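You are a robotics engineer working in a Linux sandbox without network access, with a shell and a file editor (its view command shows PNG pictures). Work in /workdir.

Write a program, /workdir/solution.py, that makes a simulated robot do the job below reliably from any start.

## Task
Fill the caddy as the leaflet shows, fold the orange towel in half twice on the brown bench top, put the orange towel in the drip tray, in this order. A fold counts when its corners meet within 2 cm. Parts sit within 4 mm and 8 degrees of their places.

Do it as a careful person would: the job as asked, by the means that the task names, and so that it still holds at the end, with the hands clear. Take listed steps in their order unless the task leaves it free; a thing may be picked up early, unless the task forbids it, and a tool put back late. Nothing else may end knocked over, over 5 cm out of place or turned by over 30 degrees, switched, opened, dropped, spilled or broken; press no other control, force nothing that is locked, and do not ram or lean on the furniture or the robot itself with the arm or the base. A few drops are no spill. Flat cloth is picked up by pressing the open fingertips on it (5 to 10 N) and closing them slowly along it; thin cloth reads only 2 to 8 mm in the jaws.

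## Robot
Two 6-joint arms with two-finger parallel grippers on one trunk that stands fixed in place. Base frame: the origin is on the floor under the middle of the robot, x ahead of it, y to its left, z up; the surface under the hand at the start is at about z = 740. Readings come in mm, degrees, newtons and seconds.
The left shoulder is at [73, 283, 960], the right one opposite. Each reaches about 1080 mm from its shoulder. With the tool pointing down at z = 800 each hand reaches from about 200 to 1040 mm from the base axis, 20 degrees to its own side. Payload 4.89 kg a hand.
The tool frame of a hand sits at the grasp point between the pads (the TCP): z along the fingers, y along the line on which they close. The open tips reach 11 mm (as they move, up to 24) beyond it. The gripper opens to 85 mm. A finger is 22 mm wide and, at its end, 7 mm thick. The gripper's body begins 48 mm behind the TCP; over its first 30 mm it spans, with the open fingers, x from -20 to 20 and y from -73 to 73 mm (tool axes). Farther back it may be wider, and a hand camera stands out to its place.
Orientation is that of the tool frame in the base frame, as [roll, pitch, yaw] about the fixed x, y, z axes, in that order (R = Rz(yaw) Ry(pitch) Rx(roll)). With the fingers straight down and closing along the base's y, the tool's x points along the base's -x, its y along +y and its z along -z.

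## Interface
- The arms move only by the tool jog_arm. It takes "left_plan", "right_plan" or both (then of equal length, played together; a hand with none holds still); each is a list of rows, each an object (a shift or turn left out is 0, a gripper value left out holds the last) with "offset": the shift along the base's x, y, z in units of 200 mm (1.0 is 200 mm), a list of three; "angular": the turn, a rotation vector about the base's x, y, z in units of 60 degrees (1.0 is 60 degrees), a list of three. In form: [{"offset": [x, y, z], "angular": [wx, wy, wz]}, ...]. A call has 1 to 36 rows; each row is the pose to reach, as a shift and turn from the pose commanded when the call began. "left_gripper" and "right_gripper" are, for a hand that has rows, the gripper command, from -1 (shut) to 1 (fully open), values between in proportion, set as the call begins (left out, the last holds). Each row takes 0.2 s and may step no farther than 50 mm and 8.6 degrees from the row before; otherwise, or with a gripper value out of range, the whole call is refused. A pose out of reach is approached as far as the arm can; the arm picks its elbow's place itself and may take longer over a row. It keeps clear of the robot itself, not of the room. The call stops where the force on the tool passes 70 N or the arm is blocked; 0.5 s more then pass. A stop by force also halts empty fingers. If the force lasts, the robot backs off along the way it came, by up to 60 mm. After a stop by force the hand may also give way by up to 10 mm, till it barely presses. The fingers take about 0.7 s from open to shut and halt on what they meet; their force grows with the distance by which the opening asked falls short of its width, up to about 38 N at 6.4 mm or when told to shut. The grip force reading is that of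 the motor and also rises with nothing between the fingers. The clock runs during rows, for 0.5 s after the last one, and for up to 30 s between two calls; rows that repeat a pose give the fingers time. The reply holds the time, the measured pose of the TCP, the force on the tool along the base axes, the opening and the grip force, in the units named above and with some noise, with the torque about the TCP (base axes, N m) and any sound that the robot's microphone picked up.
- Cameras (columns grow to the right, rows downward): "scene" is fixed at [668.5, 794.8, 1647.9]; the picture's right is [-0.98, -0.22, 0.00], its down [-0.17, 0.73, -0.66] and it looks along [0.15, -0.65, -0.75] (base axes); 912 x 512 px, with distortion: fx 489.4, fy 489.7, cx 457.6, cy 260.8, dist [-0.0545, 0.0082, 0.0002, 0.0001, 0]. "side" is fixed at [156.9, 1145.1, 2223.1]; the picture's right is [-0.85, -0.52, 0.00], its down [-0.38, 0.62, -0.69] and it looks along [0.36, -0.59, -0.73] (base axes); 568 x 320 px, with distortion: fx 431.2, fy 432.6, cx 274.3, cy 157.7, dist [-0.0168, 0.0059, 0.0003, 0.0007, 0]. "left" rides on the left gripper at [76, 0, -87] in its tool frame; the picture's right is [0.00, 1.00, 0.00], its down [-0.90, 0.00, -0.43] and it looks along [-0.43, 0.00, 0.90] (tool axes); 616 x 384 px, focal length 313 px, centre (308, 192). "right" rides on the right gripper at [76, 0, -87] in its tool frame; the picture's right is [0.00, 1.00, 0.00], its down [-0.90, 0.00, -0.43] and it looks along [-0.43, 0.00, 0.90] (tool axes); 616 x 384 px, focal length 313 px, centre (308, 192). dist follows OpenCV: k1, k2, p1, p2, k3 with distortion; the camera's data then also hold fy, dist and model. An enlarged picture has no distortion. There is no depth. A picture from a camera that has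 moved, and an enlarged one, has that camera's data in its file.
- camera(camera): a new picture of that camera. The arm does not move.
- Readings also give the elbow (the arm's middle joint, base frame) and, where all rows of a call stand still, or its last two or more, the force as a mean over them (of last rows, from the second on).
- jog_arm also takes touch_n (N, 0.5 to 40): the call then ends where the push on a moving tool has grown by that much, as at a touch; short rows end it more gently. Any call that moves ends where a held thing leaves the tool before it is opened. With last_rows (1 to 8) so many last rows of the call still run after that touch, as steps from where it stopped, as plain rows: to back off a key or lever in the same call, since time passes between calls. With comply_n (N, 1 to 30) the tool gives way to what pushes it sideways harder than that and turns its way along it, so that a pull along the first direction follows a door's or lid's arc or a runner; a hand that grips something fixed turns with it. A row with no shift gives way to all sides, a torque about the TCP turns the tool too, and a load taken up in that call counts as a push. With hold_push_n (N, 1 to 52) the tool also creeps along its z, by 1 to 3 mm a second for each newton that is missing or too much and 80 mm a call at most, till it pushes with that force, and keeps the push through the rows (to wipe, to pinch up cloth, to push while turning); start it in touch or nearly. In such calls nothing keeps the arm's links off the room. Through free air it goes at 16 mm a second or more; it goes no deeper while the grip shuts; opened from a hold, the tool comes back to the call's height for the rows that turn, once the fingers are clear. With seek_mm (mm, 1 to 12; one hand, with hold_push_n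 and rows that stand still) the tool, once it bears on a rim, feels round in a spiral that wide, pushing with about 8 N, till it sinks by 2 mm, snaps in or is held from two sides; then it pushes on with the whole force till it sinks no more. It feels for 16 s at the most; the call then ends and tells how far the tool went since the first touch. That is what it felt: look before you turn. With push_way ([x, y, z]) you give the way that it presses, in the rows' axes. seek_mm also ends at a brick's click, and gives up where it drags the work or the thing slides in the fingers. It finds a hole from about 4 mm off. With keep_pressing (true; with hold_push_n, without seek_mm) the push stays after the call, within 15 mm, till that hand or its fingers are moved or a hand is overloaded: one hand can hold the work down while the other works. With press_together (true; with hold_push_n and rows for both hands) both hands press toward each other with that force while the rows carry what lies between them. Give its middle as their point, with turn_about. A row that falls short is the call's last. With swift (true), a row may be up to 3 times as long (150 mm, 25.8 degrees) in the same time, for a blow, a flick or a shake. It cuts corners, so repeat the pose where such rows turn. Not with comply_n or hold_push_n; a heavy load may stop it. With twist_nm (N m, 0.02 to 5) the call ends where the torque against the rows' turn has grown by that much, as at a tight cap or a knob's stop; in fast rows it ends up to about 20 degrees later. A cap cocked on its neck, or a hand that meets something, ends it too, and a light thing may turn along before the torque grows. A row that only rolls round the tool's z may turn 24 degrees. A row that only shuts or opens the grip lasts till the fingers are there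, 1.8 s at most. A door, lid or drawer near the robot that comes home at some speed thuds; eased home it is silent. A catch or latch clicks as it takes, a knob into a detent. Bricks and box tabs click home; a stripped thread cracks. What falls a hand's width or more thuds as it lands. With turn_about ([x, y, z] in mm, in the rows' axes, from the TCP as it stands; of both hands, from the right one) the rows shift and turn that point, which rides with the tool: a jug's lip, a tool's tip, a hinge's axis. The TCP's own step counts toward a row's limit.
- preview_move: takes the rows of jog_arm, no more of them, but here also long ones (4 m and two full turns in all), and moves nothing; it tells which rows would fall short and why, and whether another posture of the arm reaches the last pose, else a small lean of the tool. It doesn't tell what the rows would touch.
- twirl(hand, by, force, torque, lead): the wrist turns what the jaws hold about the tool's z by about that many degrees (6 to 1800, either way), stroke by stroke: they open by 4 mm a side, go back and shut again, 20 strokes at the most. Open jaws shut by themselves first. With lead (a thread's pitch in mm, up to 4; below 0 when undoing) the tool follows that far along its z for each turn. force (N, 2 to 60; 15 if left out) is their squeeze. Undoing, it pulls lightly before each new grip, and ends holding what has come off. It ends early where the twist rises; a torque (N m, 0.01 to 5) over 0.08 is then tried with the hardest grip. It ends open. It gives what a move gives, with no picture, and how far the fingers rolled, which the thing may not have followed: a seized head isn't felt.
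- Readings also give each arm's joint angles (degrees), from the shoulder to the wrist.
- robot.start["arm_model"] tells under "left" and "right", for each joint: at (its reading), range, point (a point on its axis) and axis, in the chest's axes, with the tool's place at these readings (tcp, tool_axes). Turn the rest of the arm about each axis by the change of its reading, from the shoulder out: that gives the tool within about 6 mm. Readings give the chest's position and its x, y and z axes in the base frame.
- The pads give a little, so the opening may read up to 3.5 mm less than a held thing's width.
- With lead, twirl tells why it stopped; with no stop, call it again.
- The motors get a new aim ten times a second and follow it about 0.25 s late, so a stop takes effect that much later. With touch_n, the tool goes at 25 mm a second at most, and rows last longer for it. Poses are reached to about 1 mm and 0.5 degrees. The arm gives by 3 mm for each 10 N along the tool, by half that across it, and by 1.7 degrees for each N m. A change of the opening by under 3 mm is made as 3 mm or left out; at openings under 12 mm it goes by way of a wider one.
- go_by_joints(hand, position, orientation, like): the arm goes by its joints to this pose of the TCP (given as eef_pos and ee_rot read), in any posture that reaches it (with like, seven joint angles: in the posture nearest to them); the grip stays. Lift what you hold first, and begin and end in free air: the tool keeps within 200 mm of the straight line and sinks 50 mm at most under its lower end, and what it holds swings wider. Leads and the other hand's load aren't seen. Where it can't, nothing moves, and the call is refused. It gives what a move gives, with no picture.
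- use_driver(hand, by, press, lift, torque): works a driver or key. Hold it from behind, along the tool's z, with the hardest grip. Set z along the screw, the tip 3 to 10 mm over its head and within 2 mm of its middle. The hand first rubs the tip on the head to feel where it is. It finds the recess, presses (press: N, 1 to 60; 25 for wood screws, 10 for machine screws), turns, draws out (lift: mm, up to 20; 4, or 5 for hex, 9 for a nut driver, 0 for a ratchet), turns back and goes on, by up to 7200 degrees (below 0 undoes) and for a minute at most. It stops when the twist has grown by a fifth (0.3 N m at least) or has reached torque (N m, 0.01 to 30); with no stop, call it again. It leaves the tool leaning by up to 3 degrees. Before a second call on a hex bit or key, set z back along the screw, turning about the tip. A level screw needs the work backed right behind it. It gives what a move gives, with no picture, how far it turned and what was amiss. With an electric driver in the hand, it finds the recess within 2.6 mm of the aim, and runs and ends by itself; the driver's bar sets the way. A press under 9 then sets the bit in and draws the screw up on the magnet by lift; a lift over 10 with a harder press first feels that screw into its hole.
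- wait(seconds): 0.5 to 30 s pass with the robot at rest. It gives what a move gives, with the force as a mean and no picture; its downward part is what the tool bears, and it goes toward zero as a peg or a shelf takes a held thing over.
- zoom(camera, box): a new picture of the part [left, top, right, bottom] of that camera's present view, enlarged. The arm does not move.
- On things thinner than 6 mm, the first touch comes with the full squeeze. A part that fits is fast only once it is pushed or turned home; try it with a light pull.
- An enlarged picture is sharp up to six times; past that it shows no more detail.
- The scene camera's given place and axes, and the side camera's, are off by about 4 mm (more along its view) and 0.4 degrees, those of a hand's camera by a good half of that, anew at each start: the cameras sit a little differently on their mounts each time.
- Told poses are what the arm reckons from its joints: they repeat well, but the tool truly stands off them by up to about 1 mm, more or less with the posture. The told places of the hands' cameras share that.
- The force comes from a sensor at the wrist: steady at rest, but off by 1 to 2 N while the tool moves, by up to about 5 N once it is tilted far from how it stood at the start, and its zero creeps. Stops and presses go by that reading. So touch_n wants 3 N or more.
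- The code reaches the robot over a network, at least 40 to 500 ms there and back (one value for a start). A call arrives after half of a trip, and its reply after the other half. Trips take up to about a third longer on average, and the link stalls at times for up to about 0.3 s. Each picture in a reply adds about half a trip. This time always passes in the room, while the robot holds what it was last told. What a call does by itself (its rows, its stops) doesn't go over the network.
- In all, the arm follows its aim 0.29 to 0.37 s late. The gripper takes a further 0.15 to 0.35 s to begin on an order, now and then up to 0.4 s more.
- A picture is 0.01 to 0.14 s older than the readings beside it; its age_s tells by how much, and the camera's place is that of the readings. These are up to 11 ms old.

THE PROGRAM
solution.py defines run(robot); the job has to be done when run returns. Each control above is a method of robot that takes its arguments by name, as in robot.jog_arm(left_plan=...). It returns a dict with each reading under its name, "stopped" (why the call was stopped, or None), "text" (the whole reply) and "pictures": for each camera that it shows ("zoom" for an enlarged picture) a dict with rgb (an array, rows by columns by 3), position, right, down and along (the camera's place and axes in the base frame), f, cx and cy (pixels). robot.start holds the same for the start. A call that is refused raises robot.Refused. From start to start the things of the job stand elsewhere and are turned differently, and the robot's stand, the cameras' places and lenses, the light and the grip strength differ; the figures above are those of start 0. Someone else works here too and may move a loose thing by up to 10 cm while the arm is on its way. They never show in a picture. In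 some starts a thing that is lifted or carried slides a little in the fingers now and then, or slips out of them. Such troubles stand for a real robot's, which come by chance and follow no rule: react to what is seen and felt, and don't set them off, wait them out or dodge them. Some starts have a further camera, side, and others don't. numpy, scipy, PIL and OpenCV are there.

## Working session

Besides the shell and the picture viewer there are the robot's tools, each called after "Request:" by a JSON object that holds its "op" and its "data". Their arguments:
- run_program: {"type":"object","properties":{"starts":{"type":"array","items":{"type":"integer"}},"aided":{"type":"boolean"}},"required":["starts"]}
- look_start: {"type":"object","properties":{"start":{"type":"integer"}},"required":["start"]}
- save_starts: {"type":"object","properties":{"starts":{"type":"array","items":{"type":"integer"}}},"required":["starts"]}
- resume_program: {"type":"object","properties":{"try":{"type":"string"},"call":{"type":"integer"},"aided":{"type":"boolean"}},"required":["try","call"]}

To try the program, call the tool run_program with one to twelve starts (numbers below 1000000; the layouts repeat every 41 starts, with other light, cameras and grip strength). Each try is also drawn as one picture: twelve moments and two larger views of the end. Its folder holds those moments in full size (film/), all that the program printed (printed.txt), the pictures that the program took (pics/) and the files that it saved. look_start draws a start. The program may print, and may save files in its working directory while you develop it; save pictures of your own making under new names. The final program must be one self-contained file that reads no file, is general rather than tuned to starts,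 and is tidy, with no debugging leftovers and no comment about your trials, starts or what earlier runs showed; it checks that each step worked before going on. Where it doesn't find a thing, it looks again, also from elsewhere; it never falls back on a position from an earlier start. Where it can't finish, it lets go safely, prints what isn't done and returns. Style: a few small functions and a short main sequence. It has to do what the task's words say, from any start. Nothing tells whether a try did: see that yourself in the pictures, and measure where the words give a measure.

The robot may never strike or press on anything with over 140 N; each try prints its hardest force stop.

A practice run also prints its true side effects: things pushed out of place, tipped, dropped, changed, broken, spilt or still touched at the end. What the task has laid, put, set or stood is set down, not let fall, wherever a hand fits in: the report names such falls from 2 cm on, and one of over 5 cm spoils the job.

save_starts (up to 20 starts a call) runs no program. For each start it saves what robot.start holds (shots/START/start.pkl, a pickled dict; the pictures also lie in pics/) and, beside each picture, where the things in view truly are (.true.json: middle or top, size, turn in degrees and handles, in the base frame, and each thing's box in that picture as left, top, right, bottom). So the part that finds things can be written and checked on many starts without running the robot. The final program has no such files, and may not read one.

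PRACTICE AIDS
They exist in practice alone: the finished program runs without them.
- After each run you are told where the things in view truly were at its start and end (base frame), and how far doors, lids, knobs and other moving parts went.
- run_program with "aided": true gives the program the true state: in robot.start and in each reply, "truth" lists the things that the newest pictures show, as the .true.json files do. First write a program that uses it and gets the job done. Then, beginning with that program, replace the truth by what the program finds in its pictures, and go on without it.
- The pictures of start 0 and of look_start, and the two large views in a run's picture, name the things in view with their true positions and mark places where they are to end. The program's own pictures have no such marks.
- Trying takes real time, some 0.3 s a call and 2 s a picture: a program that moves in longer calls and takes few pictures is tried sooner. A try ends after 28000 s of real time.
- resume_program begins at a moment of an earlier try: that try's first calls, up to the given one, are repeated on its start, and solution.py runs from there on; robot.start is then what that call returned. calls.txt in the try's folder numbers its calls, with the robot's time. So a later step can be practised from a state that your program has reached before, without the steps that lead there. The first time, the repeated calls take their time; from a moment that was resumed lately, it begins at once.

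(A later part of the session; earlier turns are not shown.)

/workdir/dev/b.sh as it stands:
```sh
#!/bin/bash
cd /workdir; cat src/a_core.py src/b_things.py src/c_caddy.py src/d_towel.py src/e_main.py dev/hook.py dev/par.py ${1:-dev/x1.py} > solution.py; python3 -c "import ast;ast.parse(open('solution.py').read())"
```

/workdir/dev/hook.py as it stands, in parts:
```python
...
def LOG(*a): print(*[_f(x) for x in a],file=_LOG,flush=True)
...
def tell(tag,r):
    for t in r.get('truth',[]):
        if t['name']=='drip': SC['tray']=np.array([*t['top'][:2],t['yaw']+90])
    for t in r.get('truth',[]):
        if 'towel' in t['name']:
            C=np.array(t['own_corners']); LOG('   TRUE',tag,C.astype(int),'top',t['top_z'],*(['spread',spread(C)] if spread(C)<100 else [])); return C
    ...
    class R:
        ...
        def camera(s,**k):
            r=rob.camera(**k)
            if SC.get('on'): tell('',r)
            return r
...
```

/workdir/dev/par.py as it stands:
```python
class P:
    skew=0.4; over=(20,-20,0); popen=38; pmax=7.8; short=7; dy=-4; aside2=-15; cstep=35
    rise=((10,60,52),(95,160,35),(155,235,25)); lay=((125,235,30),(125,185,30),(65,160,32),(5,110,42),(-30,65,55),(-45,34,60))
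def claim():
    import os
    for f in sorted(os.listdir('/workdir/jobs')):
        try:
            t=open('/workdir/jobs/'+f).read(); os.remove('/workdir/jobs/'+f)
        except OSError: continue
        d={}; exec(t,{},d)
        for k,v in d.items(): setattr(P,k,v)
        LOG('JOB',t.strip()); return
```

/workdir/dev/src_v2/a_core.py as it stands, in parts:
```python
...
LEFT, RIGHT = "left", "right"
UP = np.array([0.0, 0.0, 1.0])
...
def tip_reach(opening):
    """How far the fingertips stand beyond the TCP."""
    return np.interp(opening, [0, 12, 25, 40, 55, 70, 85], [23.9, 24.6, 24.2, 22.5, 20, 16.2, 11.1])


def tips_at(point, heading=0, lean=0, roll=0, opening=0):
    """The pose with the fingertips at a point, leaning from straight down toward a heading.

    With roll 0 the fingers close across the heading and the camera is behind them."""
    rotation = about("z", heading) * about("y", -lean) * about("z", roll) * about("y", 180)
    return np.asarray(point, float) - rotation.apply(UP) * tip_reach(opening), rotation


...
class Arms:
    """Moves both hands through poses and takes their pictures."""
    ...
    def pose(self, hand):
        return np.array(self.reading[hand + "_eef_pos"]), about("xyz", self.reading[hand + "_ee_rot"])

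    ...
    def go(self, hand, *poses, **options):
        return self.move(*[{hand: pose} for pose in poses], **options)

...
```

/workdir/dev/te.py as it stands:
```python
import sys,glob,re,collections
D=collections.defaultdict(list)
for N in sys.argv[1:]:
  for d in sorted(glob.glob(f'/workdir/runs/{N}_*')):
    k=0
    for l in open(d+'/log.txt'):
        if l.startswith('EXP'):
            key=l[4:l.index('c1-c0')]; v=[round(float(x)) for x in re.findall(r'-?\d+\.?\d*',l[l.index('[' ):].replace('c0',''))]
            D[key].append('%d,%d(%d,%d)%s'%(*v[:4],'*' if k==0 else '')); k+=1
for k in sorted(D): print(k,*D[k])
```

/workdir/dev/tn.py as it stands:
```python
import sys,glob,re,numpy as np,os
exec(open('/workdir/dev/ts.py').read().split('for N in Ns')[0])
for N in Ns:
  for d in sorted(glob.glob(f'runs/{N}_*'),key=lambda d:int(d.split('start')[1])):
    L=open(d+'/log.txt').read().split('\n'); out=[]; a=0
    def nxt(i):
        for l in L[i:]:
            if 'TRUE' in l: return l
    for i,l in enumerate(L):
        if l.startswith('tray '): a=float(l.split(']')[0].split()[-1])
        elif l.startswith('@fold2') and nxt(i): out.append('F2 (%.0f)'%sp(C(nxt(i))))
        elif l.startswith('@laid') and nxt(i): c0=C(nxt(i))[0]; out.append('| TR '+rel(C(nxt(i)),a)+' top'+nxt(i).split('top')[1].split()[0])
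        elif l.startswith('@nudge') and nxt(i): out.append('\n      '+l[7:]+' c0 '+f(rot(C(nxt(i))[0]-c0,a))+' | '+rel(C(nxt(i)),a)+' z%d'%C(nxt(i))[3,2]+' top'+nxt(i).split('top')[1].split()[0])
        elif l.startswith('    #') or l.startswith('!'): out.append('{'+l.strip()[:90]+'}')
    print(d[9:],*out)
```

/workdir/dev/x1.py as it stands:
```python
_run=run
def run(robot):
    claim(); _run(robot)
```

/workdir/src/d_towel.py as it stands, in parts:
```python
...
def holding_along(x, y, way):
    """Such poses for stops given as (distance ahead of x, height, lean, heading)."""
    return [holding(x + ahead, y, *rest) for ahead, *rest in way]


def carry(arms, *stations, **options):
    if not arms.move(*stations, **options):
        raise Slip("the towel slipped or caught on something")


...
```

Request:
{"op": "run_program", "data": {"starts": [176,177,135,139,164,173], "aided": true}}

```text
start 176: the program ran to its end; ended at 230 s after 109 calls; force stops 0; side effects: none; picture: runs/105_start176/film.png
truly, at the start (base frame, mm): mains filter middle [935.0, 248.0, 767.0], turned -50.0 degrees; grease tub middle [850.0, 507.0, 759.0], turned -89.0 degrees; blanking cap middle [845.0, 281.0, 750.0], turned -83.0 degrees; door catch middle [937.0, 321.0, 754.0], turned -82.0 degrees; sealed bearing middle [843.0, 349.0, 747.0], turned -67.0 degrees; thermostat middle [1050.0, 487.0, 755.0], turned -91.0 degrees; tape reel middle [989.0, 395.0, 748.0], turned -101.0 degrees; motor brush middle [840.0, 449.0, 754.0], turned -99.0 degrees; orange towel middle [805.0, -15.0, 744.0], its own corners [[671.0, -225.0, 743.0], [944.0, -225.0, 743.0], [953.0, 192.0, 743.0], [657.0, 194.0, 744.0]], 99% lying open; brown bench top top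 [960.0, 0.0, 740.0], turned -90.0 degrees; drip top [898.0, -391.0, 744.0], turned -77.0 degrees; spares caddy middle [710.0, 370.0, 748.0], turned -90.0 degrees
truly, at the end (base frame, mm): mains filter middle [935.0, 248.0, 767.0], turned -50.0 degrees; grease tub middle [850.0, 507.0, 759.0], turned -89.0 degrees; blanking cap middle [845.0, 281.0, 750.0], turned -83.0 degrees; door catch middle [937.0, 321.0, 754.0], turned -82.0 degrees; sealed bearing middle [843.0, 349.0, 747.0], turned -67.0 degrees; thermostat middle [1050.0, 487.0, 755.0], turned -91.0 degrees; tape reel middle [989.0, 395.0, 748.0], turned -101.0 degrees; motor brush middle [840.0, 449.0, 754.0], turned -99.0 degrees; orange towel middle [927.0, -397.0, 755.0], its own corners [[844.0, -484.0, 747.0], [838.0, -479.0, 752.0], [838.0, -477.0, 758.0], [849.0, -482.0, 766.0]], 26% lying open; brown bench top top [960.0, 0.0, 740.0], turned -90.0 degrees; drip top [898.0, -391.0, 744.0], turned -77.0 degrees; spares caddy middle [710.0, 370.0, 748.0], turned -90.0 degrees; drip tray middle [898.0, -391.0, 752.0], turned -77.0 degrees
The caddy is filled and the folded towel lies in the tray.

start 177: the program ran to its end; ended at 253 s after 124 calls; force stops 0; side effects: none; picture: runs/105_start177/film.png
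truly, at the start (base frame, mm): mains filter middle [913.0, 262.0, 767.0], turned -87.0 degrees; grease tub middle [871.0, 525.0, 759.0], turned -106.0 degrees; blanking cap middle [848.0, 233.0, 750.0], turned -74.0 degrees; door catch middle [902.0, 346.0, 754.0], turned -75.0 degrees; sealed bearing middle [841.0, 348.0, 747.0], turned -82.0 degrees; thermostat middle [955.0, 501.0, 755.0], turned -69.0 degrees; tape reel middle [971.0, 369.0, 748.0], turned -74.0 degrees; motor brush middle [867.0, 439.0, 754.0], turned -102.0 degrees; orange towel middle [805.0, -15.0, 744.0], its own corners [[671.0, -225.0, 743.0], [944.0, -225.0, 743.0], [953.0, 192.0, 743.0], [657.0, 194.0, 744.0]], 99% lying open; brown bench top top [960.0, 0.0, 740.0], turned -90.0 degrees; drip top [783.0, -401.0, 744.0], turned -78.0 degrees; spares caddy middle [710.0, 370.0, 748.0], turned -90.0 degrees; drip tray middle [783.0, -401.0, 752.0], turned -78.0 degrees
truly, at the end (base frame, mm): mains filter middle [913.0, 262.0, 767.0], turned -87.0 degrees; grease tub middle [871.0, 525.0, 759.0], turned -106.0 degrees; blanking cap middle [848.0, 233.0, 750.0], turned -74.0 degrees; door catch middle [902.0, 346.0, 754.0], turned -75.0 degrees; sealed bearing middle [841.0, 348.0, 747.0], turned -82.0 degrees; thermostat middle [955.0, 501.0, 755.0], turned -69.0 degrees; tape reel middle [971.0, 369.0, 748.0], turned -74.0 degrees; motor brush middle [867.0, 439.0, 754.0], turned -102.0 degrees; orange towel middle [813.0, -402.0, 756.0], its own corners [[738.0, -488.0, 747.0], [726.0, -477.0, 750.0], [727.0, -481.0, 756.0], [729.0, -487.0, 763.0]], 26% lying open; brown bench top top [960.0, 0.0, 740.0], turned -90.0 degrees; drip top [783.0, -401.0, 744.0], turned -78.0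 degrees; drip tray middle [783.0, -401.0, 752.0], turned -78.0 degrees; spares caddy middle [710.0, 370.0, 748.0], turned -90.0 degrees
The caddy is filled and the folded towel lies in the tray.

start 135: the program ran to its end; ended at 278 s after 128 calls; force stops 0; side effects: none; picture: runs/105_start135/film.png
truly, at the start (base frame, mm): mains filter middle [935.0, 248.0, 767.0], turned -50.0 degrees; grease tub middle [850.0, 507.0, 759.0], turned -89.0 degrees; blanking cap middle [845.0, 281.0, 750.0], turned -83.0 degrees; door catch middle [937.0, 321.0, 754.0], turned -82.0 degrees; sealed bearing middle [843.0, 349.0, 747.0], turned -67.0 degrees; thermostat middle [1050.0, 487.0, 755.0], turned -91.0 degrees; tape reel middle [989.0, 395.0, 748.0], turned -101.0 degrees; motor brush middle [840.0, 449.0, 754.0], turned -99.0 degrees; orange towel middle [805.0, -15.0, 744.0], its own corners [[671.0, -225.0, 743.0], [944.0, -225.0, 743.0], [953.0, 192.0, 743.0], [657.0, 194.0, 744.0]], 99% lying open; brown bench top top [960.0, 0.0, 740.0], turned -90.0 degrees; drip top [898.0, -391.0, 744.0], turned -77.0 degrees; spares caddy middle [710.0, 370.0, 748.0], turned -90.0 degrees
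truly, at the end (base frame, mm): mains filter middle [935.0, 248.0, 767.0], turned -50.0 degrees; grease tub middle [850.0, 507.0, 759.0], turned -89.0 degrees; blanking cap middle [845.0, 281.0, 750.0], turned -83.0 degrees; door catch middle [937.0, 321.0, 754.0], turned -82.0 degrees; sealed bearing middle [843.0, 349.0, 747.0], turned -67.0 degrees; thermostat middle [1050.0, 487.0, 755.0], turned -91.0 degrees; tape reel middle [989.0, 395.0, 748.0], turned -101.0 degrees; motor brush middle [840.0, 449.0, 754.0], turned -99.0 degrees; orange towel middle [928.0, -392.0, 756.0], its own corners [[839.0, -472.0, 747.0], [836.0, -466.0, 753.0], [837.0, -467.0, 759.0], [849.0, -471.0, 771.0]], 26% lying open; brown bench top top [960.0, 0.0, 740.0], turned -90.0 degrees; drip top [898.0, -391.0, 744.0], turned -77.0 degrees; spares caddy middle [710.0, 370.0, 748.0], turned -90.0 degrees; drip tray middle [898.0, -391.0, 752.0], turned -77.0 degrees
The caddy is filled and the folded towel lies in the tray.

start 139: the program ran to its end; ended at 271 s after 109 calls; force stops 0; side effects: none; picture: runs/105_start139/film.png
truly, at the start (base frame, mm): mains filter middle [899.0, 216.0, 767.0], turned -72.0 degrees; grease tub middle [847.0, 492.0, 759.0], turned -71.0 degrees; blanking cap middle [876.0, 280.0, 750.0], turned -80.0 degrees; door catch middle [1008.0, 267.0, 754.0], turned -76.0 degrees; sealed bearing middle [852.0, 347.0, 747.0], turned -70.0 degrees; thermostat middle [1008.0, 364.0, 755.0], turned -81.0 degrees; tape reel middle [916.0, 422.0, 748.0], turned -90.0 degrees; motor brush middle [952.0, 325.0, 754.0], turned -100.0 degrees; orange towel middle [805.0, -15.0, 744.0], its own corners [[671.0, -225.0, 743.0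], [944.0, -225.0, 743.0], [953.0, 192.0, 743.0], [657.0, 194.0, 744.0]], 99% lying open; brown bench top top [960.0, 0.0, 740.0], turned -90.0 degrees; drip top [824.0, -403.0, 744.0], turned -107.0 degrees; spares caddy middle [710.0, 370.0, 748.0], turned -90.0 degrees
truly, at the end (base frame, mm): mains filter middle [899.0, 216.0, 767.0], turned -72.0 degrees; grease tub middle [847.0, 492.0, 759.0], turned -71.0 degrees; blanking cap middle [876.0, 280.0, 750.0], turned -80.0 degrees; door catch middle [1008.0, 267.0, 754.0], turned -76.0 degrees; sealed bearing middle [852.0, 347.0, 747.0], turned -70.0 degrees; thermostat middle [1008.0, 364.0, 755.0], turned -81.0 degrees; tape reel middle [916.0, 422.0, 748.0], turned -90.0 degrees; motor brush middle [952.0, 325.0, 754.0], turned -100.0 degrees; orange towel middle [850.0, -418.0, 756.0], its own corners [[738.0, -460.0, 747.0], [733.0, -444.0, 752.0], [734.0, -444.0, 758.0], [739.0, -456.0, 767.0]], 27% lying open; brown bench top top [960.0, 0.0, 740.0], turned -90.0 degrees; drip top [824.0, -403.0, 744.0], turned -107.0 degrees; drip tray middle [824.0, -403.0, 752.0], turned -107.0 degrees; spares caddy middle [710.0, 370.0, 748.0], turned -90.0 degrees
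The caddy is filled and the folded towel lies in the tray.

start 164: the program ran to its end; ended at 270 s after 126 calls; force stops 0; side effects: none; picture: runs/105_start164/film.png
truly, at the start (base frame, mm): mains filter middle [948.0, 212.0, 767.0], turned -92.0 degrees; grease tub middle [856.0, 494.0, 759.0], turned -75.0 degrees; blanking cap middle [892.0, 255.0, 750.0], turned -63.0 degrees; door catch middle [957.0, 272.0, 754.0], turned -80.0 degrees; sealed bearing middle [873.0, 339.0, 747.0], turned -87.0 degrees; thermostat middle [926.0, 515.0, 755.0], turned -87.0 degrees; tape reel middle [983.0, 448.0, 748.0], turned -86.0 degrees; motor brush middle [933.0, 344.0, 754.0], turned -79.0 degrees; orange towel middle [805.0, -15.0, 744.0], its own corners [[671.0, -225.0, 743.0], [944.0, -225.0, 743.0], [953.0, 192.0, 743.0], [657.0, 194.0, 744.0]], 99% lying open; brown bench top top [960.0, 0.0, 740.0], turned -90.0 degrees; drip top [861.0, -369.0, 744.0], turned -89.0 degrees; spares caddy middle [710.0, 370.0, 748.0], turned -90.0 degrees
truly, at the end (base frame, mm): mains filter middle [948.0, 212.0, 767.0], turned -92.0 degrees; grease tub middle [856.0, 494.0, 759.0], turned -75.0 degrees; blanking cap middle [892.0, 255.0, 750.0], turned -63.0 degrees; door catch middle [957.0, 272.0, 754.0], turned -80.0 degrees; sealed bearing middle [873.0, 339.0, 747.0], turned -87.0 degrees; thermostat middle [926.0, 515.0, 755.0], turned -87.0 degrees; tape reel middle [983.0, 448.0, 748.0], turned -86.0 degrees; motor brush middle [933.0, 344.0, 754.0], turned -79.0 degrees; orange towel middle [890.0, -373.0, 755.0], its own corners [[794.0, -444.0, 747.0], [791.0, -440.0, 753.0], [791.0, -438.0, 758.0], [800.0, -442.0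, 766.0]], 27% lying open; brown bench top top [960.0, 0.0, 740.0], turned -90.0 degrees; drip top [861.0, -369.0, 744.0], turned -89.0 degrees; drip tray middle [861.0, -369.0, 752.0], turned -89.0 degrees; spares caddy middle [710.0, 370.0, 748.0], turned -90.0 degrees
The caddy is filled and the folded towel lies in the tray.

start 173: the program ran to its end; ended at 261 s after 118 calls; force stops 0; side effects: none; picture: runs/105_start173/film.png
truly, at the start (base frame, mm): mains filter middle [967.0, 231.0, 767.0], turned -54.0 degrees; grease tub middle [878.0, 500.0, 759.0], turned -78.0 degrees; blanking cap middle [834.0, 274.0, 750.0], turned -89.0 degrees; door catch middle [921.0, 302.0, 754.0], turned -110.0 degrees; sealed bearing middle [857.0, 334.0, 747.0], turned -85.0 degrees; thermostat middle [954.0, 514.0, 755.0], turned -97.0 degrees; tape reel middle [948.0, 384.0, 748.0], turned -107.0 degrees; motor brush middle [835.0, 410.0, 754.0], turned -71.0 degrees; orange towel middle [805.0, -15.0, 744.0], its own corners [[671.0, -225.0, 743.0], [944.0, -225.0, 743.0], [953.0, 192.0, 743.0], [657.0, 194.0, 744.0]], 99% lying open; brown bench top top [960.0, 0.0, 740.0], turned -90.0 degrees; drip top [820.0, -398.0, 744.0], turned -79.0 degrees; spares caddy middle [710.0, 370.0, 748.0], turned -90.0 degrees; drip tray middle [820.0, -398.0, 752.0], turned -79.0 degrees
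truly, at the end (base frame, mm): mains filter middle [967.0, 231.0, 767.0], turned -54.0 degrees; grease tub middle [878.0, 500.0, 759.0], turned -78.0 degrees; blanking cap middle [834.0, 274.0, 750.0], turned -89.0 degrees; door catch middle [921.0, 302.0, 754.0], turned -110.0 degrees; sealed bearing middle [857.0, 334.0, 747.0], turned -85.0 degrees; thermostat middle [954.0, 514.0, 755.0], turned -97.0 degrees; tape reel middle [948.0, 384.0, 748.0], turned -107.0 degrees; motor brush middle [835.0, 410.0, 754.0], turned -71.0 degrees; orange towel middle [843.0, -397.0, 756.0], its own corners [[757.0, -480.0, 747.0], [753.0, -475.0, 753.0], [754.0, -476.0, 758.0], [766.0, -484.0, 766.0]], 26% lying open; brown bench top top [960.0, 0.0, 740.0], turned -90.0 degrees; drip top [820.0, -398.0, 744.0], turned -79.0 degrees; drip tray middle [820.0, -398.0, 752.0], turned -79.0 degrees; spares caddy middle [710.0, 370.0, 748.0], turned -90.0 degrees
The caddy is filled and the folded towel lies in the tray.
```

```bash
cd /workdir; python3 dev/tn.py 105
```

```text
start135 F2 (14) | TR -3,5 -4,3 8,-4 (15) top774 
      [8 12 3] c0 2,-1 | -2,6 -2,5 7,-4 (13) z766 top773 
      [14 12 3] c0 4,-2 | -2,7 -2,5 6,-4 (13) z766 top773 
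      [7 15 3 True] c0 1,4 | -2,7 -1,5 10,-1 (14) z771 top773
start139 F2 (17) | TR -13,11 -11,12 0,3 (17) top783 
      [11 20 6] c0 2,-2 | -10,13 -9,13 0,4 (16) z766 top783 
      [17 20 6] c0 2,-2 | -9,14 -8,14 0,4 (17) z767 top783
start164 F2 (14) | TR -5,1 -6,3 5,-1 (12) top773 
      [8 12 3] c0 2,-1 | -4,3 -4,4 4,-1 (9) z765 top772 
      [14 12 3] c0 5,-2 | -4,4 -3,5 2,-1 (8) z765 top771 
      [7 15 3 True] c0 1,3 | -3,4 -3,6 6,2 (10) z766 top770
start173 F2 (11) | TR -7,2 -4,4 8,-5 (16) top774 
      [11 20 6] c0 1,-1 | -2,4 -1,4 8,-5 (14) z766 top774 
      [17 20 6] c0 2,-1 | -3,6 -2,4 8,-6 (16) z766 top772
start176 F2 (14) | TR -7,4 -6,6 7,0 (15) top773 
      [11 6 2] c0 1,0 | -4,5 -3,7 7,0 (12) z766 top773 
      [17 6 2] c0 3,-2 | -5,6 -4,8 5,1 (12) z766 top772
start177 F2 (20) | TR -12,11 -11,8 -5,3 (16) top778 
      [11 6 2] c0 2,-1 | -9,13 -8,10 -5,3 (16) z765 top778 
      [17 6 2] c0 6,-1 | -9,13 -9,9 -9,3 (16) z763 top777
```

```bash
cd /workdir; ls -lt dev | head -20; cat dev/e4.py; grep -l '^EXP' runs/*/log.txt | sed 's/runs.\([0-9]*\)_.*/\1/' | sort -u | tr '\n' ' '
```

```text
total 260
-rw-r--r-- 1 agent agent   966 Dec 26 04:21 tn.py
-rw-r--r-- 1 agent agent   965 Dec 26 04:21 x8.py
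-rw-r--r-- 1 agent agent  1684 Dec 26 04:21 t_end.py
-rwxr-xr-x 1 agent agent   477 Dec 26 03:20 tst.sh
-rw-r--r-- 1 agent agent  1053 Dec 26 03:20 x4.py
-rw-r--r-- 1 agent agent  4132 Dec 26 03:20 hook.py
-rwxr-xr-x 1 agent agent   521 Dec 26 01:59 final.sh
drwxr-xr-x 2 agent agent  4096 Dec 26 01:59 src_v2
-rw-r--r-- 1 agent agent  1013 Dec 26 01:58 opt.py
-rw-r--r-- 1 agent agent   533 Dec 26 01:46 par.py
-rw-r--r-- 1 agent agent   457 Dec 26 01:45 te.py
-rw-r--r-- 1 agent agent  1371 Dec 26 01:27 x3.py
-rw-r--r-- 1 agent agent  1093 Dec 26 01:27 t_low.py
-rw-r--r-- 1 agent agent   836 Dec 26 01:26 tc.py
-rw-r--r-- 1 agent agent   492 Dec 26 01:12 t_tray.py
-rw-r--r-- 1 agent agent   162 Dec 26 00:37 x2.py
-rw-r--r-- 1 agent agent  1201 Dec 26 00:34 t_reg.py
-rw-r--r-- 1 agent agent  2326 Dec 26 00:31 t_rank2.py
-rw-r--r-- 1 agent agent  2399 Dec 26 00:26 t_rank.py
def fold1(b,robot):
    W=42
    C=b.towel('start')
    R={'left':Rdown(-90),'right':Rdown(90)}
    b.go({'left':([750,200,900],R['left']),'right':([750,-200,900],R['right'])},grip=10)
    P={'right':C[0]+[25,25,0],'left':C[3]+[25,-25,0]}
    tips(b,{h:P[h]+[0,0,6] for h in H},R,10,hold=1)
    b.still(H,8,hold_push_n=4)
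    b.go({'left':(b.pose('left')[0]+[-15,0,0],None),'right':(b.pose('right')[0]+[-35,0,0],None)},step=5,hold_push_n=4)
    b.go({h:(b.pose(h)[0]+[0,0,50],None) for h in H})
    C=b.towel('flat')
    pinch2(b,{'right':(C[0]+C[1])/2+[0,16,0],'left':(C[2]+C[3])/2+[0,-16,0]},R,W)
    S={h:tip(b,h) for h in H}; lean=30
    tips(b,{h:S[h]+[0,0,150] for h in H},R,step=20,grip=0)
    A=Rz(7); u=A.apply([1,0,0]); mid=(S['left']+S['right'])/2; half=np.linalg.norm(S['left']-S['right'])/2
    R={h:A*R[h] for h in H}
    end=np.array([595-28+133,170,0.]); T={'left':end-u*215+[0,0,890]}; T['right']=T['left']-A.apply([0,2*half,0])
    tips(b,T,leaned(R,u,lean),step=25,hold=2)
    tips(b,{h:T[h]-[0,0,45] for h in H},leaned(R,u,lean),step=25)
    follow(b,H,R,u,[(0,105,30),(130,80,30),(215,12,35)],show=lambda f:b.towel(f))
    b.still(H,3,grip=20)
    b.go({h:(b.pose(h)[0]+[25,0,50],None) for h in H},step=15)
    b.go({'left':([560,450,1000],Rdown()),'right':([520,0,900],Rdown(45,30))},grip=50)
    return b.towel('fold1',b.zoom([660,-15,760],330))
def fold2(b,robot,C,DY=14,lean=90,height=150,back=0):
    h='right'
    a=np.degrees(np.arctan2(C[0][0]-C[3][0],C[3][1]-C[0][1])); A=Rz(a); print('angle',a)
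    R0=A*Ry(lean)*Rdown(90)
    e=(C[2]+C[3])/2; P=e+A.apply([22,-DY,0]); P[2]=745
    b.move(h,tcp(P+[-70,0,60],R0),R0,grip=45); b.say('pre',h)
    b.move(h,tcp(P+[-50,0,0],R0),R0,hold=1); robot.camera(camera=h)
    b.move(h,tcp(P,R0),R0,step=10,hold=1); b.say('in',h); robot.camera(camera=h)
    b.still([h],1,grip=0); b.say('shut',h); C=b.towel('shut')
    S={h:tip(b,h)}; E={h:(C[0]+C[1])/2+A.apply([22,DY+back,0])}; E[h][2]=765
    arc(b,S,E,lambda h,f:A*Rx(180*f)*Ry(lean)*Rdown(90),height,[0,.3,.55,.8,1],lambda f:b.towel(f,b.zoom([660,-15,800],350)),n=9)
    robot.camera(camera=h)
    b.still([h],3,grip=20)
    b.by(h,A.apply([-60,0,0]),step=10)
    C=b.towel('fold2',b.zoom([680,-115,760],200)); print(rel(C)); robot.camera(camera=h)
099 
```

```bash
cd /workdir; for d in runs/100_* runs/104_* runs/105_*; do echo ${d:5} $(grep -B3 '^lower' $d/log.txt | grep -v '^end' | tail -3 | sed 's/TRUE//; s/top.*//' | tr '\n' ' ') lat $(python3 - <<F
import re
t=[float(l.split()[1]) for l in open('$d/calls.txt') if re.match(r'\d+ ',l)]
k=[l.split()[3] for l in open('$d/calls.txt') if re.match(r'\d+ ',l)]
import numpy as np
print('%.2f'%np.mean([t[i]-t[i-1] for i in range(1,len(t)) if k[i]=='zoom']))
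F
); done
```

```text
100_start135 grip 4.8 [[622 -143 743] [614 -135 749] [880 -125 935] [900 -133 935]] lower [612 -62 0.00] lat 0.22
100_start139 grip 5.1 [[627 -134 743] [619 -126 749] [882 -116 937] [905 -126 937]] lower [620 -52 0.00] lat 0.44
100_start147 grip 5.2 [[623 -144 743] [620 -140 749] [880 -124 940] [902 -133 941]] lower [618 -65 0.87] lat 0.50
100_start148 grip 5.4 [[624 -130 743] [621 -129 749] [879 -127 939] [904 -136 937]] lower [620 -55 0.00] lat 0.09
100_start149 grip 5.5 [[626 -148 743] [620 -140 749] [898 -129 936] [908 -134 936]] lower [618 -68 1.7] lat 0.08
100_start150 grip 5.7 [[625 -131 743] [622 -130 749] [879 -123 940] [900 -133 938]] lower [623 -54 0.00] lat 0.12
100_start151 grip 5.2 [[623 -130 743] [621 -131 749] [896 -128 940] [907 -134 935]] lower [620 -56 0.00] lat 0.44
100_start152 grip 4.3 [[620 -134 743] [618 -132 749] [881 -126 938] [907 -134 933]] lower [618 -56 0.00] lat 0.10
100_start164 grip 5.2 [[626 -138 743] [624 -136 749] [894 -127 945] [902 -134 942]] lower [624 -59 1.5] lat 0.20
100_start165 grip 5.1 [[622 -136 743] [620 -136 749] [880 -122 941] [900 -131 936]] lower [619 -58 1.3] lat 0.27
104_start166 grip 5.8 [[624 -141 743] [622 -139 749] [883 -125 939] [902 -133 936]] lower [619 -65 1.3] lat 0.21
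104_start167 grip 5.5 [[625 -131 743] [622 -130 749] [904 -122 942] [914 -128 937]] lower [621 -56 1.2] lat 0.09
104_start168 grip 5.6 [[622 -143 743] [620 -140 749] [884 -126 939] [904 -134 938]] lower [617 -65 0.90] lat 0.05
104_start169 grip 5.2 [[622 -133 743] [619 -131 749] [878 -122 938] [901 -132 934]] lower [618 -54 0.00] lat 0.16
104_start170 grip 5.6 [[622 -134 743] [620 -135 749] [899 -127 940] [909 -133 934]] lower [620 -58 0.00] lat 0.11
104_start171 grip 5.1 [[625 -133 743] [622 -132 749] [897 -127 940] [906 -133 938]] lower [623 -57 1.6] lat 0.19
104_start172 grip 5.2 [[622 -132 743] [620 -130 749] [875 -120 939] [902 -131 935]] lower [619 -54 0.00] lat 0.17
104_start173 grip 5.6 [[624 -129 743] [622 -128 749] [873 -119 942] [898 -131 939]] lower [621 -52 0.00] lat 0.25
104_start174 grip 5.3 [[623 -130 743] [620 -127 749] [873 -116 940] [900 -128 939]] lower [620 -51 0.00] lat 0.15
104_start175 grip 5.6 [[626 -145 743] [622 -141 749] [879 -121 939] [907 -133 941]] lower [623 -64 0.97] lat 0.36
104_start176 grip 5.2 [[625 -142 743] [623 -135 749] [897 -128 946] [906 -132 948]] lower [619 -61 2.7] lat 0.11
104_start177 grip 4.8 [[626 -143 743] [620 -135 749] [881 -124 938] [901 -131 937]] lower [618 -63 1.5] lat 0.11
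105_start135 grip 5.1 [[619 -143 743] [616 -139 749] [882 -125 938] [898 -132 938]] lower [612 -65 1.5] lat 0.24
105_start139 grip 5.1 [[625 -133 743] [616 -124 748] [873 -112 935] [902 -127 935]] lower [616 -52 1.3] lat 0.42
105_start164 grip 5.2 [[627 -136 743] [624 -133 749] [890 -126 943] [902 -133 942]] lower [625 -57 1.5] lat 0.19
105_start173 grip 5.6 [[622 -133 743] [619 -130 749] [878 -125 942] [898 -133 940]] lower [618 -55 0.00] lat 0.25
105_start176 grip 5.2 [[622 -141 743] [619 -136 749] [873 -120 938] [896 -132 939]] lower [617 -60 1.4] lat 0.10
105_start177 grip 4.8 [[624 -138 743] [614 -129 748] [875 -121 937] [900 -132 936]] lower [612 -56 0.00] lat 0.10
```

```bash
cd /workdir; cat dev/x3.py; grep -h '^JOB' runs/099_*/log.txt | sort | uniq -c | cut -c1-400; python3 dev/te.py 099
```

```text
_run=run
def fill_caddy(arms):
    calibrate(arms,find_caddy(arms,[])); arms.go(LEFT,overlook((710,370),300)); return []
def second_fold(arms, edge):
    import random
    x, y, depth = take_end(arms, STRIP, edge, -5)
    free = STRIP.sides[1] - depth
    rise = (0, 60, 50), (-25, 210, 20), (-45, free + 3, 0)
    carry(arms, *[holding(x + ahead, y, height, lean) for ahead, height, lean in rise], step=25, rest=4)
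    V=list(P.variants); random.Random(int(x*1000+y*77777)).shuffle(V)
    for drape,twist,side in V:
        top=min(free-127,free-drape)
        way=[holding(x-45,y+side,free+3,0,twist),holding(x-45,y+side,free+3-drape,0,twist)]
        carry(arms,*way,step=25,rest=3)
        way=[holding(x+15,y+side,free-7-drape,0,twist),holding(x+155,y+side/2,max(top,200),0,twist/3),holding(x+free-81,y,185,8)]
        carry(arms,*way,step=25,rest=2)
        r=arms.robot.camera(camera=LEFT); C=tell('',r)
        LOG('EXP',drape,twist,side,'c1-c0',(C[1]-C[0])[:2].round(),'c0',(C[0]-(x,y,740)).round())
        carry(arms,holding(x+220,y,320,0),holding(x+50,y,free+25,0),holding(x-45,y,free+25,0),holding(x-45,y,free+3,0),step=25,rest=4)
    raise SystemError('done')
def run(robot):
    claim()
    P.variants=[(70,0,0),(70,0,0),(150,0,0),(150,0,0),(220,0,0),(70,20,0),(70,-20,0),(150,15,0),(150,-15,0),(70,0,25)]
    try: _run(robot)
    except SystemError: pass
150 -15 0  -1,4(30,-76) -2,8(34,-84) -2,6(40,-73) -1,3(28,-62) -1,3(32,-76)
150 0 0  -2,4(34,-81)* -1,4(30,-81) -3,5(38,-81) -2,6(36,-84) -1,3(34,-76)* -1,4(32,-75) -2,3(34,-69) -1,3(30,-69) -1,1(28,-77) -1,3(30,-79)
150 15 0  -1,2(36,-80) -2,4(38,-85) -2,3(40,-79) -2,2(34,-73) -1,2(34,-81)
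220 0 0  -2,2(38,-79) -3,4(40,-82) -2,1(42,-76) -3,2(42,-67) -2,2(42,-81)
70 -20 0  -2,8(36,-79) -3,13(38,-84) -2,9(38,-73) -1,8(34,-68) -1,7(32,-75)
70 0 0  -2,5(34,-81) -2,6(34,-79) -2,9(34,-88) -3,9(38,-88) -1,5(36,-75) -2,8(40,-79) -1,4(38,-70) -1,4(32,-70) -1,5(34,-81)* -1,6(36,-76)
70 0 25  -1,7(32,-67) -3,8(34,-70) -2,8(30,-59) -3,7(30,-54)* -1,4(28,-64)
70 20 0  -1,2(36,-82) -4,8(40,-87)* -1,2(40,-79) -1,2(40,-74) -1,0(36,-81)
```

```bash
cd /workdir; grep -n '' runs/105_start177/log.txt | sed -n 12,30p | cut -c1-170; sed -n 60,80p runs/105_start177/calls.txt; head -3 runs/105_start177/calls.txt; sed -n 60,80p runs/105_start139/calls.txt
```

```text
12:@smooth
13:   TRUE  [[636 -223 743] [935 -227 743] [942 191 743] [644 194 744]] top 746
14:towel FLAT [[635 -223] [933 -226] [941 193] [641 195]] [789 -2.2 -0.94] [303 449] 0.91
15:grip 4.0 4.0
16:@fold1
17:   TRUE  [[598 -219 749] [599 -218 743] [600 198 744] [599 198 750]] top 777
18:towel STRIP [[595 -219] [723 -235] [745 196] [596 200]] [664 -21 -1.6] [151 441] 0.87
19:@turned
20:   TRUE  [[976 -131 749] [975 -130 743] [565 -130 738] [565 -131 745]] top 753
21:towel STRIP [[570 -128] [976 -131] [975 23] [567 17.9]] [771 -56 0.35] [410 157] 0.96
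22:   TRUE  [[976 -131 749] [975 -130 743] [565 -130 738] [565 -131 745]] top 753
23:end [563 -56 0.00]
24:grip 4.8
25:   TRUE  [[624 -138 743] [614 -129 748] [875 -121 937] [900 -132 936]] top 945
26:lower [612 -56 0.00]
27:@fold2
28:   TRUE  [[623 -139 743] [613 -130 748] [610 -124 754] [612 -134 760]] top 775 spread 19.8
29:towel STACK [[609 -132] [798 -135] [796 28] [602 16.6]] [700 -53 -1.4] [200 168] 0.88
30:   TRUE  [[623 -139 743] [613 -130 748] [610 -124 754] [612 -134 760]] top 775 spread 19.8
60 132.5 s jog_arm
61 137.1 s jog_arm
62 138.2 s jog_arm
63 138.3 s zoom
64 142.5 s jog_arm
65 144.2 s jog_arm
66 145.7 s jog_arm
67 147.4 s jog_arm
68 150.3 s jog_arm
69 152.4 s jog_arm
70 152.5 s zoom
71 154.9 s jog_arm
72 155.1 s camera
73 157.2 s jog_arm
74 158.3 s jog_arm
75 158.4 s zoom
76 160.8 s jog_arm
77 160.9 s zoom
78 164.6 s jog_arm
79 166.6 s jog_arm
80 167.9 s jog_arm
1 1.5 s jog_arm
2 1.6 s camera
3 4.2 s jog_arm
60 159.5 s jog_arm
61 161.6 s jog_arm
62 165.0 s jog_arm
63 167.5 s jog_arm
64 167.9 s zoom
65 170.9 s jog_arm
66 171.2 s camera
67 173.8 s jog_arm
68 175.4 s jog_arm
69 175.8 s zoom
70 178.8 s jog_arm
71 179.2 s zoom
72 182.7 s jog_arm
73 184.2 s jog_arm
74 186.0 s jog_arm
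75 188.6 s jog_arm
76 191.1 s jog_arm
77 193.3 s jog_arm
78 196.4 s jog_arm
79 197.8 s jog_arm
80 198.2 s zoom
```

```bash
cd /workdir; for d in runs/100_* runs/104_* runs/105_*; do echo ${d:5} $(grep -B1 -A2 '^@fold1' $d/log.txt | sed 's/TRUE//; s/@fold1//; s/towel STRIP//' | tr '\n' ' ' | sed 's/\[\[[^t]*top/top/') $(python3 dev/ts.py ${d:5:3} | grep "^${d:5} " | sed 's/.*F2 \([^ ]*\) .*/\1/'); done
```

```text
100_start135 grip 3.9 3.9 top 761 [[596 -222] [738 -227] [747 196] [597 200]] [667 -14.1 -1.3] [154 427] 0.92 -8,9
100_start139 grip 4.5 4.5 top 778 [[601 -221] [744 -228] [726 197] [597 199]] [668 -17.5 0.47] [150 434] 0.91 -9,8
100_start147 grip 4.0 4.3 top 766 [[598 -220] [740 -228] [748 197] [598 200]] [668 -15.7 -1.0] [154 432] 0.91 -3,4
100_start148 grip 4.4 4.4 top 762 [[599 -220] [741 -224] [750 197] [598 201]] [669 -12.6 -1.3] [154 426] 0.92 -3,1
100_start149 grip 4.3 4.3 top 762 [[602 -219] [744 -224] [750 198] [599 201]] [670 -13.2 -0.86] [155 427] 0.92 -6,8
100_start150 grip 4.6 4.6 top 763 [[603 -220] [746 -223] [751 196] [600 199]] [672 -13.1 -0.58] [155 424] 0.91 -3,1
100_start151 grip 4.4 4.0 top 766 [[597 -218] [736 -227] [750 197] [600 202]] [667 -14.2 -1.9] [153 429] 0.92 -1,-1
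100_start152 grip 4.0 4.0 top 766 [[595 -219] [735 -229] [751 196] [601 202]] [667 -14.3 -2.1] [153 429] 0.92 -2,3
100_start164 grip 4.9 3.8 top 773 [[606 -221] [752 -223] [739 195] [601 199]] [673 -12.5 0.96] [154 425] 0.93 -3,2
100_start165 grip 3.9 4.5 top 757 [[602 -220] [748 -222] [747 198] [597 200]] [670 -11.0 0.00] [155 422] 0.93 -2,0
104_start166 grip 4.3 4.3 top 754 [[596 -219] [744 -222] [747 198] [596 202]] [669 -11.0 -0.31] [154 426] 0.94 -2,2
104_start167 grip 4.4 4.4 top 777 [[603 -218] [745 -224] [734 186] [601 200]] [670 -13.5 0.16] [151 429] 0.92 -3,0
104_start168 grip 4.5 4.5 top 753 [[597 -219] [744 -221] [750 198] [599 201]] [670 -10.0 -0.89] [155 423] 0.94 -2,3
104_start169 grip 4.4 4.4 top 763 [[598 -219] [740 -224] [749 198] [598 201]] [668 -12.1 -1.3] [154 427] 0.91 -2,2
104_start170 grip 4.5 4.5 top 757 [[600 -220] [747 -222] [750 197] [600 200]] [672 -11.4 -0.43] [156 423] 0.93 -2,-1
104_start171 grip 4.0 4.0 top 765 [[606 -220] [747 -227] [753 197] [602 199]] [673 -15.1 -0.86] [154 428] 0.92 -3,1
104_start172 grip 4.4 4.4 top 762 [[597 -219] [741 -223] [748 198] [598 201]] [668 -11.5 -1.1] [154 424] 0.93 -3,2
104_start173 grip 4.9 4.3 top 761 [[599 -220] [743 -222] [746 197] [598 200]] [669 -11.4 -0.31] [153 423] 0.94 -2,1
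104_start174 grip 4.5 4.5 top 763 [[600 -220] [749 -220] [742 198] [595 199]] [669 -10.1 0.96] [154 422] 0.94 -2,2
104_start175 grip 4.3 4.3 top 765 [[605 -219] [746 -228] [750 197] [600 199]] [672 -15.9 -0.56] [155 431] 0.91 -5,4
104_start176 grip 4.5 3.8 top 777 [[605 -221] [753 -220] [729 197] [596 198]] [670 -11.7 1.5] [155 424] 0.92 -2,7
104_start177 grip 4.0 4.0 top 757 [[597 -220] [743 -223] [747 198] [596 200]] [669 -11.5 -0.73] [154 422] 0.94 -6,7
105_start135 grip 4.5 4.5 top 762 [[597 -220] [740 -223] [746 198] [595 201]] [667 -12.2 -1.0] [154 425] 0.92 -3,4
105_start139 grip 4.8 4.5 top 779 [[602 -220] [746 -232] [725 197] [598 199]] [669 -18.0 0.51] [150 435] 0.92 -9,8
105_start164 grip 4.9 4.5 top 778 [[603 -220] [742 -234] [728 197] [599 199]] [669 -20 -0.16] [149 439] 0.91 -3,2
105_start173 grip 4.9 4.3 top 760 [[599 -219] [742 -223] [749 197] [598 200]] [669 -12.3 -1.0] [154 425] 0.92 -3,2
105_start176 grip 3.8 4.5 top 764 [[603 -222] [747 -225] [749 197] [599 199]] [671 -14.4 -0.29] [155 427] 0.92 -3,5
105_start177 grip 4.0 4.0 top 777 [[595 -219] [723 -235] [745 196] [596 200]] [664 -21 -1.6] [151 441] 0.87 -10,9
```

```bash
cd /workdir; sed -n 52,62p runs/105_start177/calls.txt; sed -n 52,62p runs/105_start139/calls.txt
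cat > dev/x9.py <<'F'
def run(robot):
    claim(); arms=Arms(robot); p,R=arms.pose(RIGHT); x,y,_=p+R.apply(UP)*tip_reach(0); free=426-21.5; LOG(x,y)
    def show(t):
        r=robot.camera(camera='scene'); C=tell(t,r)
    rise = [(0, 60, 50), (-25, 210, 20), (-45, free + 3, 0, 10)]
    for way in rise, [(-45,370,0,10)], [(-45,300,0,10)], [(-45, 205, 0, 10)], [(15, 195, 0, 10)], [(85,198,0,6.5)], [(155, 200, 0, 3)], [(200,196,2,2)],[(245,192,4,1)], [(free - 84, 185, 8)]:
        carry(arms, *holding_along(x, y, way), step=25, rest=3 if way is rise else 0); show(way[-1])
F
rm -f jobs/*; dev/b.sh dev/x9.py
```

```text
52 113.5 s jog_arm
53 113.6 s zoom
54 116.0 s jog_arm
55 116.1 s zoom
56 120.1 s jog_arm
57 122.2 s jog_arm
58 124.1 s jog_arm
59 129.4 s jog_arm
60 132.5 s jog_arm
61 137.1 s jog_arm
62 138.2 s jog_arm
52 134.4 s jog_arm
53 140.4 s jog_arm
54 143.9 s jog_arm
55 148.8 s jog_arm
56 150.3 s jog_arm
57 150.6 s zoom
58 155.5 s jog_arm
59 157.6 s jog_arm
60 159.5 s jog_arm
61 161.6 s jog_arm
62 165.0 s jog_arm
```

Request:
{"op": "resume_program", "data": {"try": "105_start177", "call": 58, "aided": true}}

```text
start 177: the program ran to its end; ended at 142 s after 20 calls; force stops 0; side effects: wj towel is still touched; picture: runs/106_start177/film.png
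truly, at the start (base frame, mm): mains filter middle [913.0, 262.0, 767.0], turned -87.0 degrees; grease tub middle [871.0, 525.0, 759.0], turned -106.0 degrees; blanking cap middle [848.0, 233.0, 750.0], turned -74.0 degrees; door catch middle [902.0, 346.0, 754.0], turned -75.0 degrees; sealed bearing middle [841.0, 348.0, 747.0], turned -82.0 degrees; thermostat middle [955.0, 501.0, 755.0], turned -69.0 degrees; tape reel middle [971.0, 369.0, 748.0], turned -74.0 degrees; motor brush middle [867.0, 439.0, 754.0], turned -102.0 degrees; orange towel middle [805.0, -15.0, 744.0], its own corners [[671.0, -225.0, 743.0], [944.0, -225.0, 743.0], [953.0, 192.0, 743.0], [657.0, 194.0, 744.0]], 99% lying open; brown bench top top [960.0, 0.0, 740.0], turned -90.0 degrees; drip top [783.0, -401.0, 744.0], turned -78.0 degrees; spares caddy middle [710.0, 370.0, 748.0], turned -90.0 degrees; drip tray middle [783.0, -401.0, 752.0], turned -78.0 degrees
truly, at the end (base frame, mm): mains filter middle [913.0, 262.0, 767.0], turned -87.0 degrees; grease tub middle [871.0, 525.0, 759.0], turned -106.0 degrees; blanking cap middle [848.0, 233.0, 750.0], turned -74.0 degrees; door catch middle [902.0, 346.0, 754.0], turned -75.0 degrees; sealed bearing middle [841.0, 348.0, 747.0], turned -82.0 degrees; thermostat middle [955.0, 501.0, 755.0], turned -69.0 degrees; tape reel middle [971.0, 369.0, 748.0], turned -74.0 degrees; motor brush middle [867.0, 439.0, 754.0], turned -102.0 degrees; orange towel middle [814.0, -60.0, 795.0], its own corners [[644.0, -134.0, 743.0], [633.0, -124.0, 748.0], [872.0, -119.0, 935.0], [898.0, -131.0, 935.0]], 34% lying open; brown bench top top [960.0, 0.0, 740.0], turned -90.0 degrees; drip top [783.0, -401.0, 744.0], turned -78.0 degrees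; drip tray middle [783.0, -401.0, 752.0], turned -78.0 degrees; spares caddy middle [710.0, 370.0, 748.0], turned -90.0 degrees
```

```bash
cd /workdir; cat runs/106_start177/log.txt; python3 - <<'F'
import cv2,glob
fs=sorted(glob.glob('runs/106_start177/pics/*_scene.png'))[-10:]
import numpy as np
ims=[cv2.resize(cv2.imread(f)[40:260,400:640],(336,308),interpolation=cv2.INTER_CUBIC) for f in fs]
cv2.imwrite('v/a.png',np.vstack([np.hstack(ims[:5]),np.hstack(ims[5:])]))
F
```

```text
584 -61
   TRUE [-45 408 0 10] [[566 -128 748] [557 -119 744] [518 -123 1160] [526 -129 1161]] top 1167 spread 48
   TRUE [-45 370 0 10] [[552 -127 710] [543 -119 706] [520 -124 1123] [532 -130 1124]] top 1130 spread 32
   TRUE [-45 300 0 10] [[553 -129 640] [543 -120 636] [521 -124 1052] [531 -130 1053]] top 1059 spread 32
   TRUE [-45 205 0 10] [[552 -127 544] [543 -118 540] [520 -124 957] [532 -130 958]] top 964 spread 32
   TRUE [15 195 0 10] [[564 -135 539] [555 -123 534] [581 -123 948] [595 -130 949]] top 954 spread 41
   TRUE [85 198 0 6.5] [[572 -140 563] [562 -129 558] [652 -125 952] [678 -131 952]] top 957
   TRUE [155 200 0 3] [[576 -138 605] [566 -128 602] [721 -125 954] [746 -130 950]] top 959
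   TRUE [200 196 2 2] [[575 -136 640] [564 -125 639] [763 -124 949] [787 -131 945]] top 955
   TRUE [245 192 4 1] [[566 -137 695] [556 -129 698] [806 -124 946] [839 -130 944]] top 952
   TRUE [320 185 8] [[644 -134 743] [633 -124 748] [873 -119 934] [891 -130 933]] top 944
```

View /workdir/v/a.png

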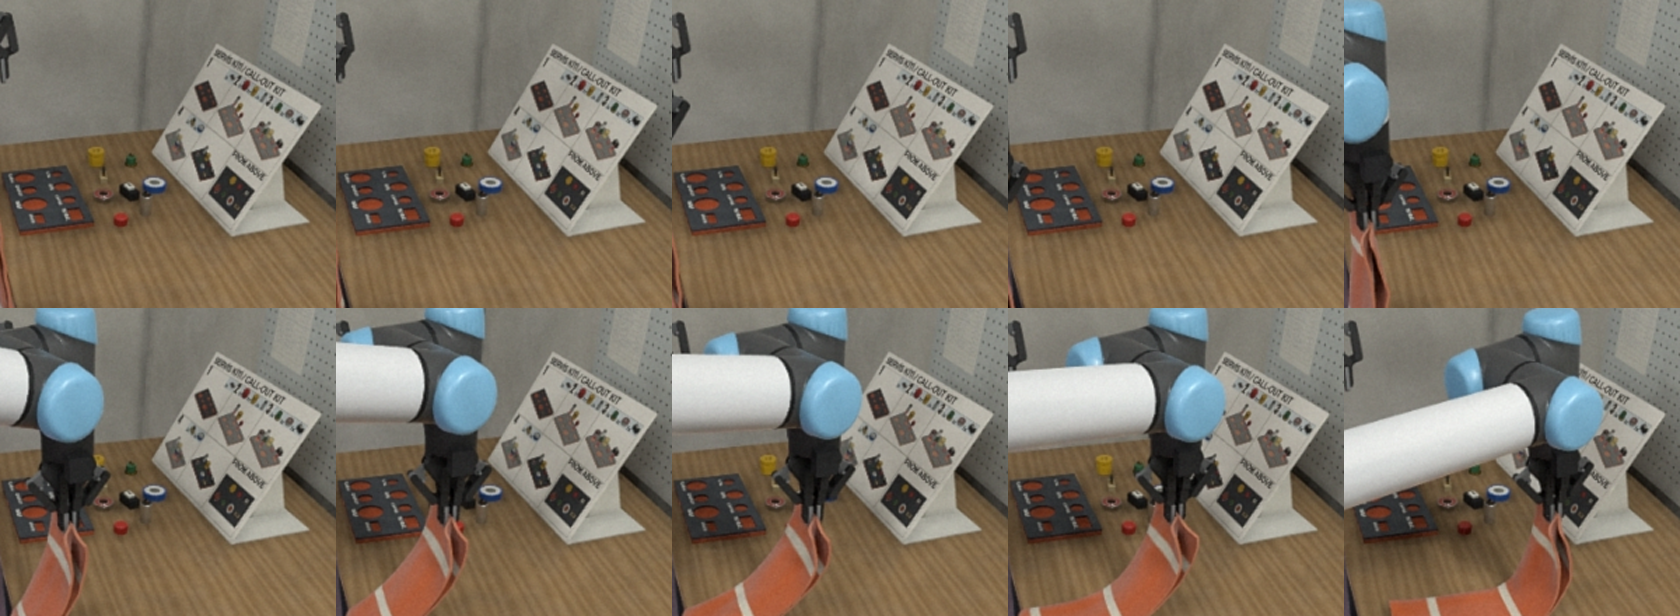

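```bash
cd /workdir; sed -n 52,62p runs/105_start173/calls.txt
cat > dev/x9.py <<'F'
def run(robot):
    claim(); arms=Arms(robot); p,R=arms.pose(RIGHT); x,y,_=p+R.apply(UP)*tip_reach(0); free=426-21.5; LOG(x,y)
    def show(t):
        r=robot.camera(camera=LEFT); C=tell(t,r)
    arms.go(LEFT,tips_at((800,200,950),-90,30),rest=1); show('lying')
    for way in [(0, 60, 50)], [(-25, 210, 20)], [(-35, 310, 10,5)], [(-41,370,4,8)], [(-45, free + 3, 0, 10)], [(-45, free + 30, 0, 10)]:
        carry(arms, *holding_along(x, y, way), step=25); show(way[-1])
    arms.go(LEFT,tips_at((720,120,920),-125,45),rest=1); show('a')
    arms.go(LEFT,tips_at((540,150,900),-90,45),rest=1); show('b')
    arms.go(LEFT,tips_at((400,130,900),-55,45),rest=1); show('c')
F
rm -f jobs/*; dev/b.sh dev/x9.py
```

```text
52 121.3 s jog_arm
53 126.6 s jog_arm
54 129.9 s jog_arm
55 134.5 s jog_arm
56 135.8 s jog_arm
57 136.0 s zoom
58 140.5 s jog_arm
59 142.3 s jog_arm
60 144.0 s jog_arm
61 145.9 s jog_arm
62 148.7 s jog_arm
```

Request:
{"op": "resume_program", "data": {"try": "105_start177", "call": 58, "aided": true}}

```text
start 177: the program ran to its end; ended at 143 s after 20 calls; force stops 0; side effects: wj towel is still touched; picture: runs/107_start177/film.png
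truly, at the start (base frame, mm): mains filter middle [913.0, 262.0, 767.0], turned -87.0 degrees; grease tub middle [871.0, 525.0, 759.0], turned -106.0 degrees; blanking cap middle [848.0, 233.0, 750.0], turned -74.0 degrees; door catch middle [902.0, 346.0, 754.0], turned -75.0 degrees; sealed bearing middle [841.0, 348.0, 747.0], turned -82.0 degrees; thermostat middle [955.0, 501.0, 755.0], turned -69.0 degrees; tape reel middle [971.0, 369.0, 748.0], turned -74.0 degrees; motor brush middle [867.0, 439.0, 754.0], turned -102.0 degrees; orange towel middle [805.0, -15.0, 744.0], its own corners [[671.0, -225.0, 743.0], [944.0, -225.0, 743.0], [953.0, 192.0, 743.0], [657.0, 194.0, 744.0]], 99% lying open; brown bench top top [960.0, 0.0, 740.0], turned -90.0 degrees; drip top [783.0, -401.0, 744.0], turned -78.0 degrees; spares caddy middle [710.0, 370.0, 748.0], turned -90.0 degrees; drip tray middle [783.0, -401.0, 752.0], turned -78.0 degrees
truly, at the end (base frame, mm): mains filter middle [913.0, 262.0, 767.0], turned -87.0 degrees; grease tub middle [871.0, 525.0, 759.0], turned -106.0 degrees; blanking cap middle [848.0, 233.0, 750.0], turned -74.0 degrees; door catch middle [902.0, 346.0, 754.0], turned -75.0 degrees; sealed bearing middle [841.0, 348.0, 747.0], turned -82.0 degrees; thermostat middle [955.0, 501.0, 755.0], turned -69.0 degrees; tape reel middle [971.0, 369.0, 748.0], turned -74.0 degrees; motor brush middle [867.0, 439.0, 754.0], turned -102.0 degrees; orange towel middle [541.0, -59.0, 983.0], its own corners [[554.0, -128.0, 775.0], [545.0, -119.0, 771.0], [520.0, -124.0, 1187.0], [531.0, -130.0, 1188.0]], 6% lying open; brown bench top top [960.0, 0.0, 740.0], turned -90.0 degrees; drip top [783.0, -401.0, 744.0], turned -78.0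 degrees; spares caddy middle [710.0, 370.0, 748.0], turned -90.0 degrees
```

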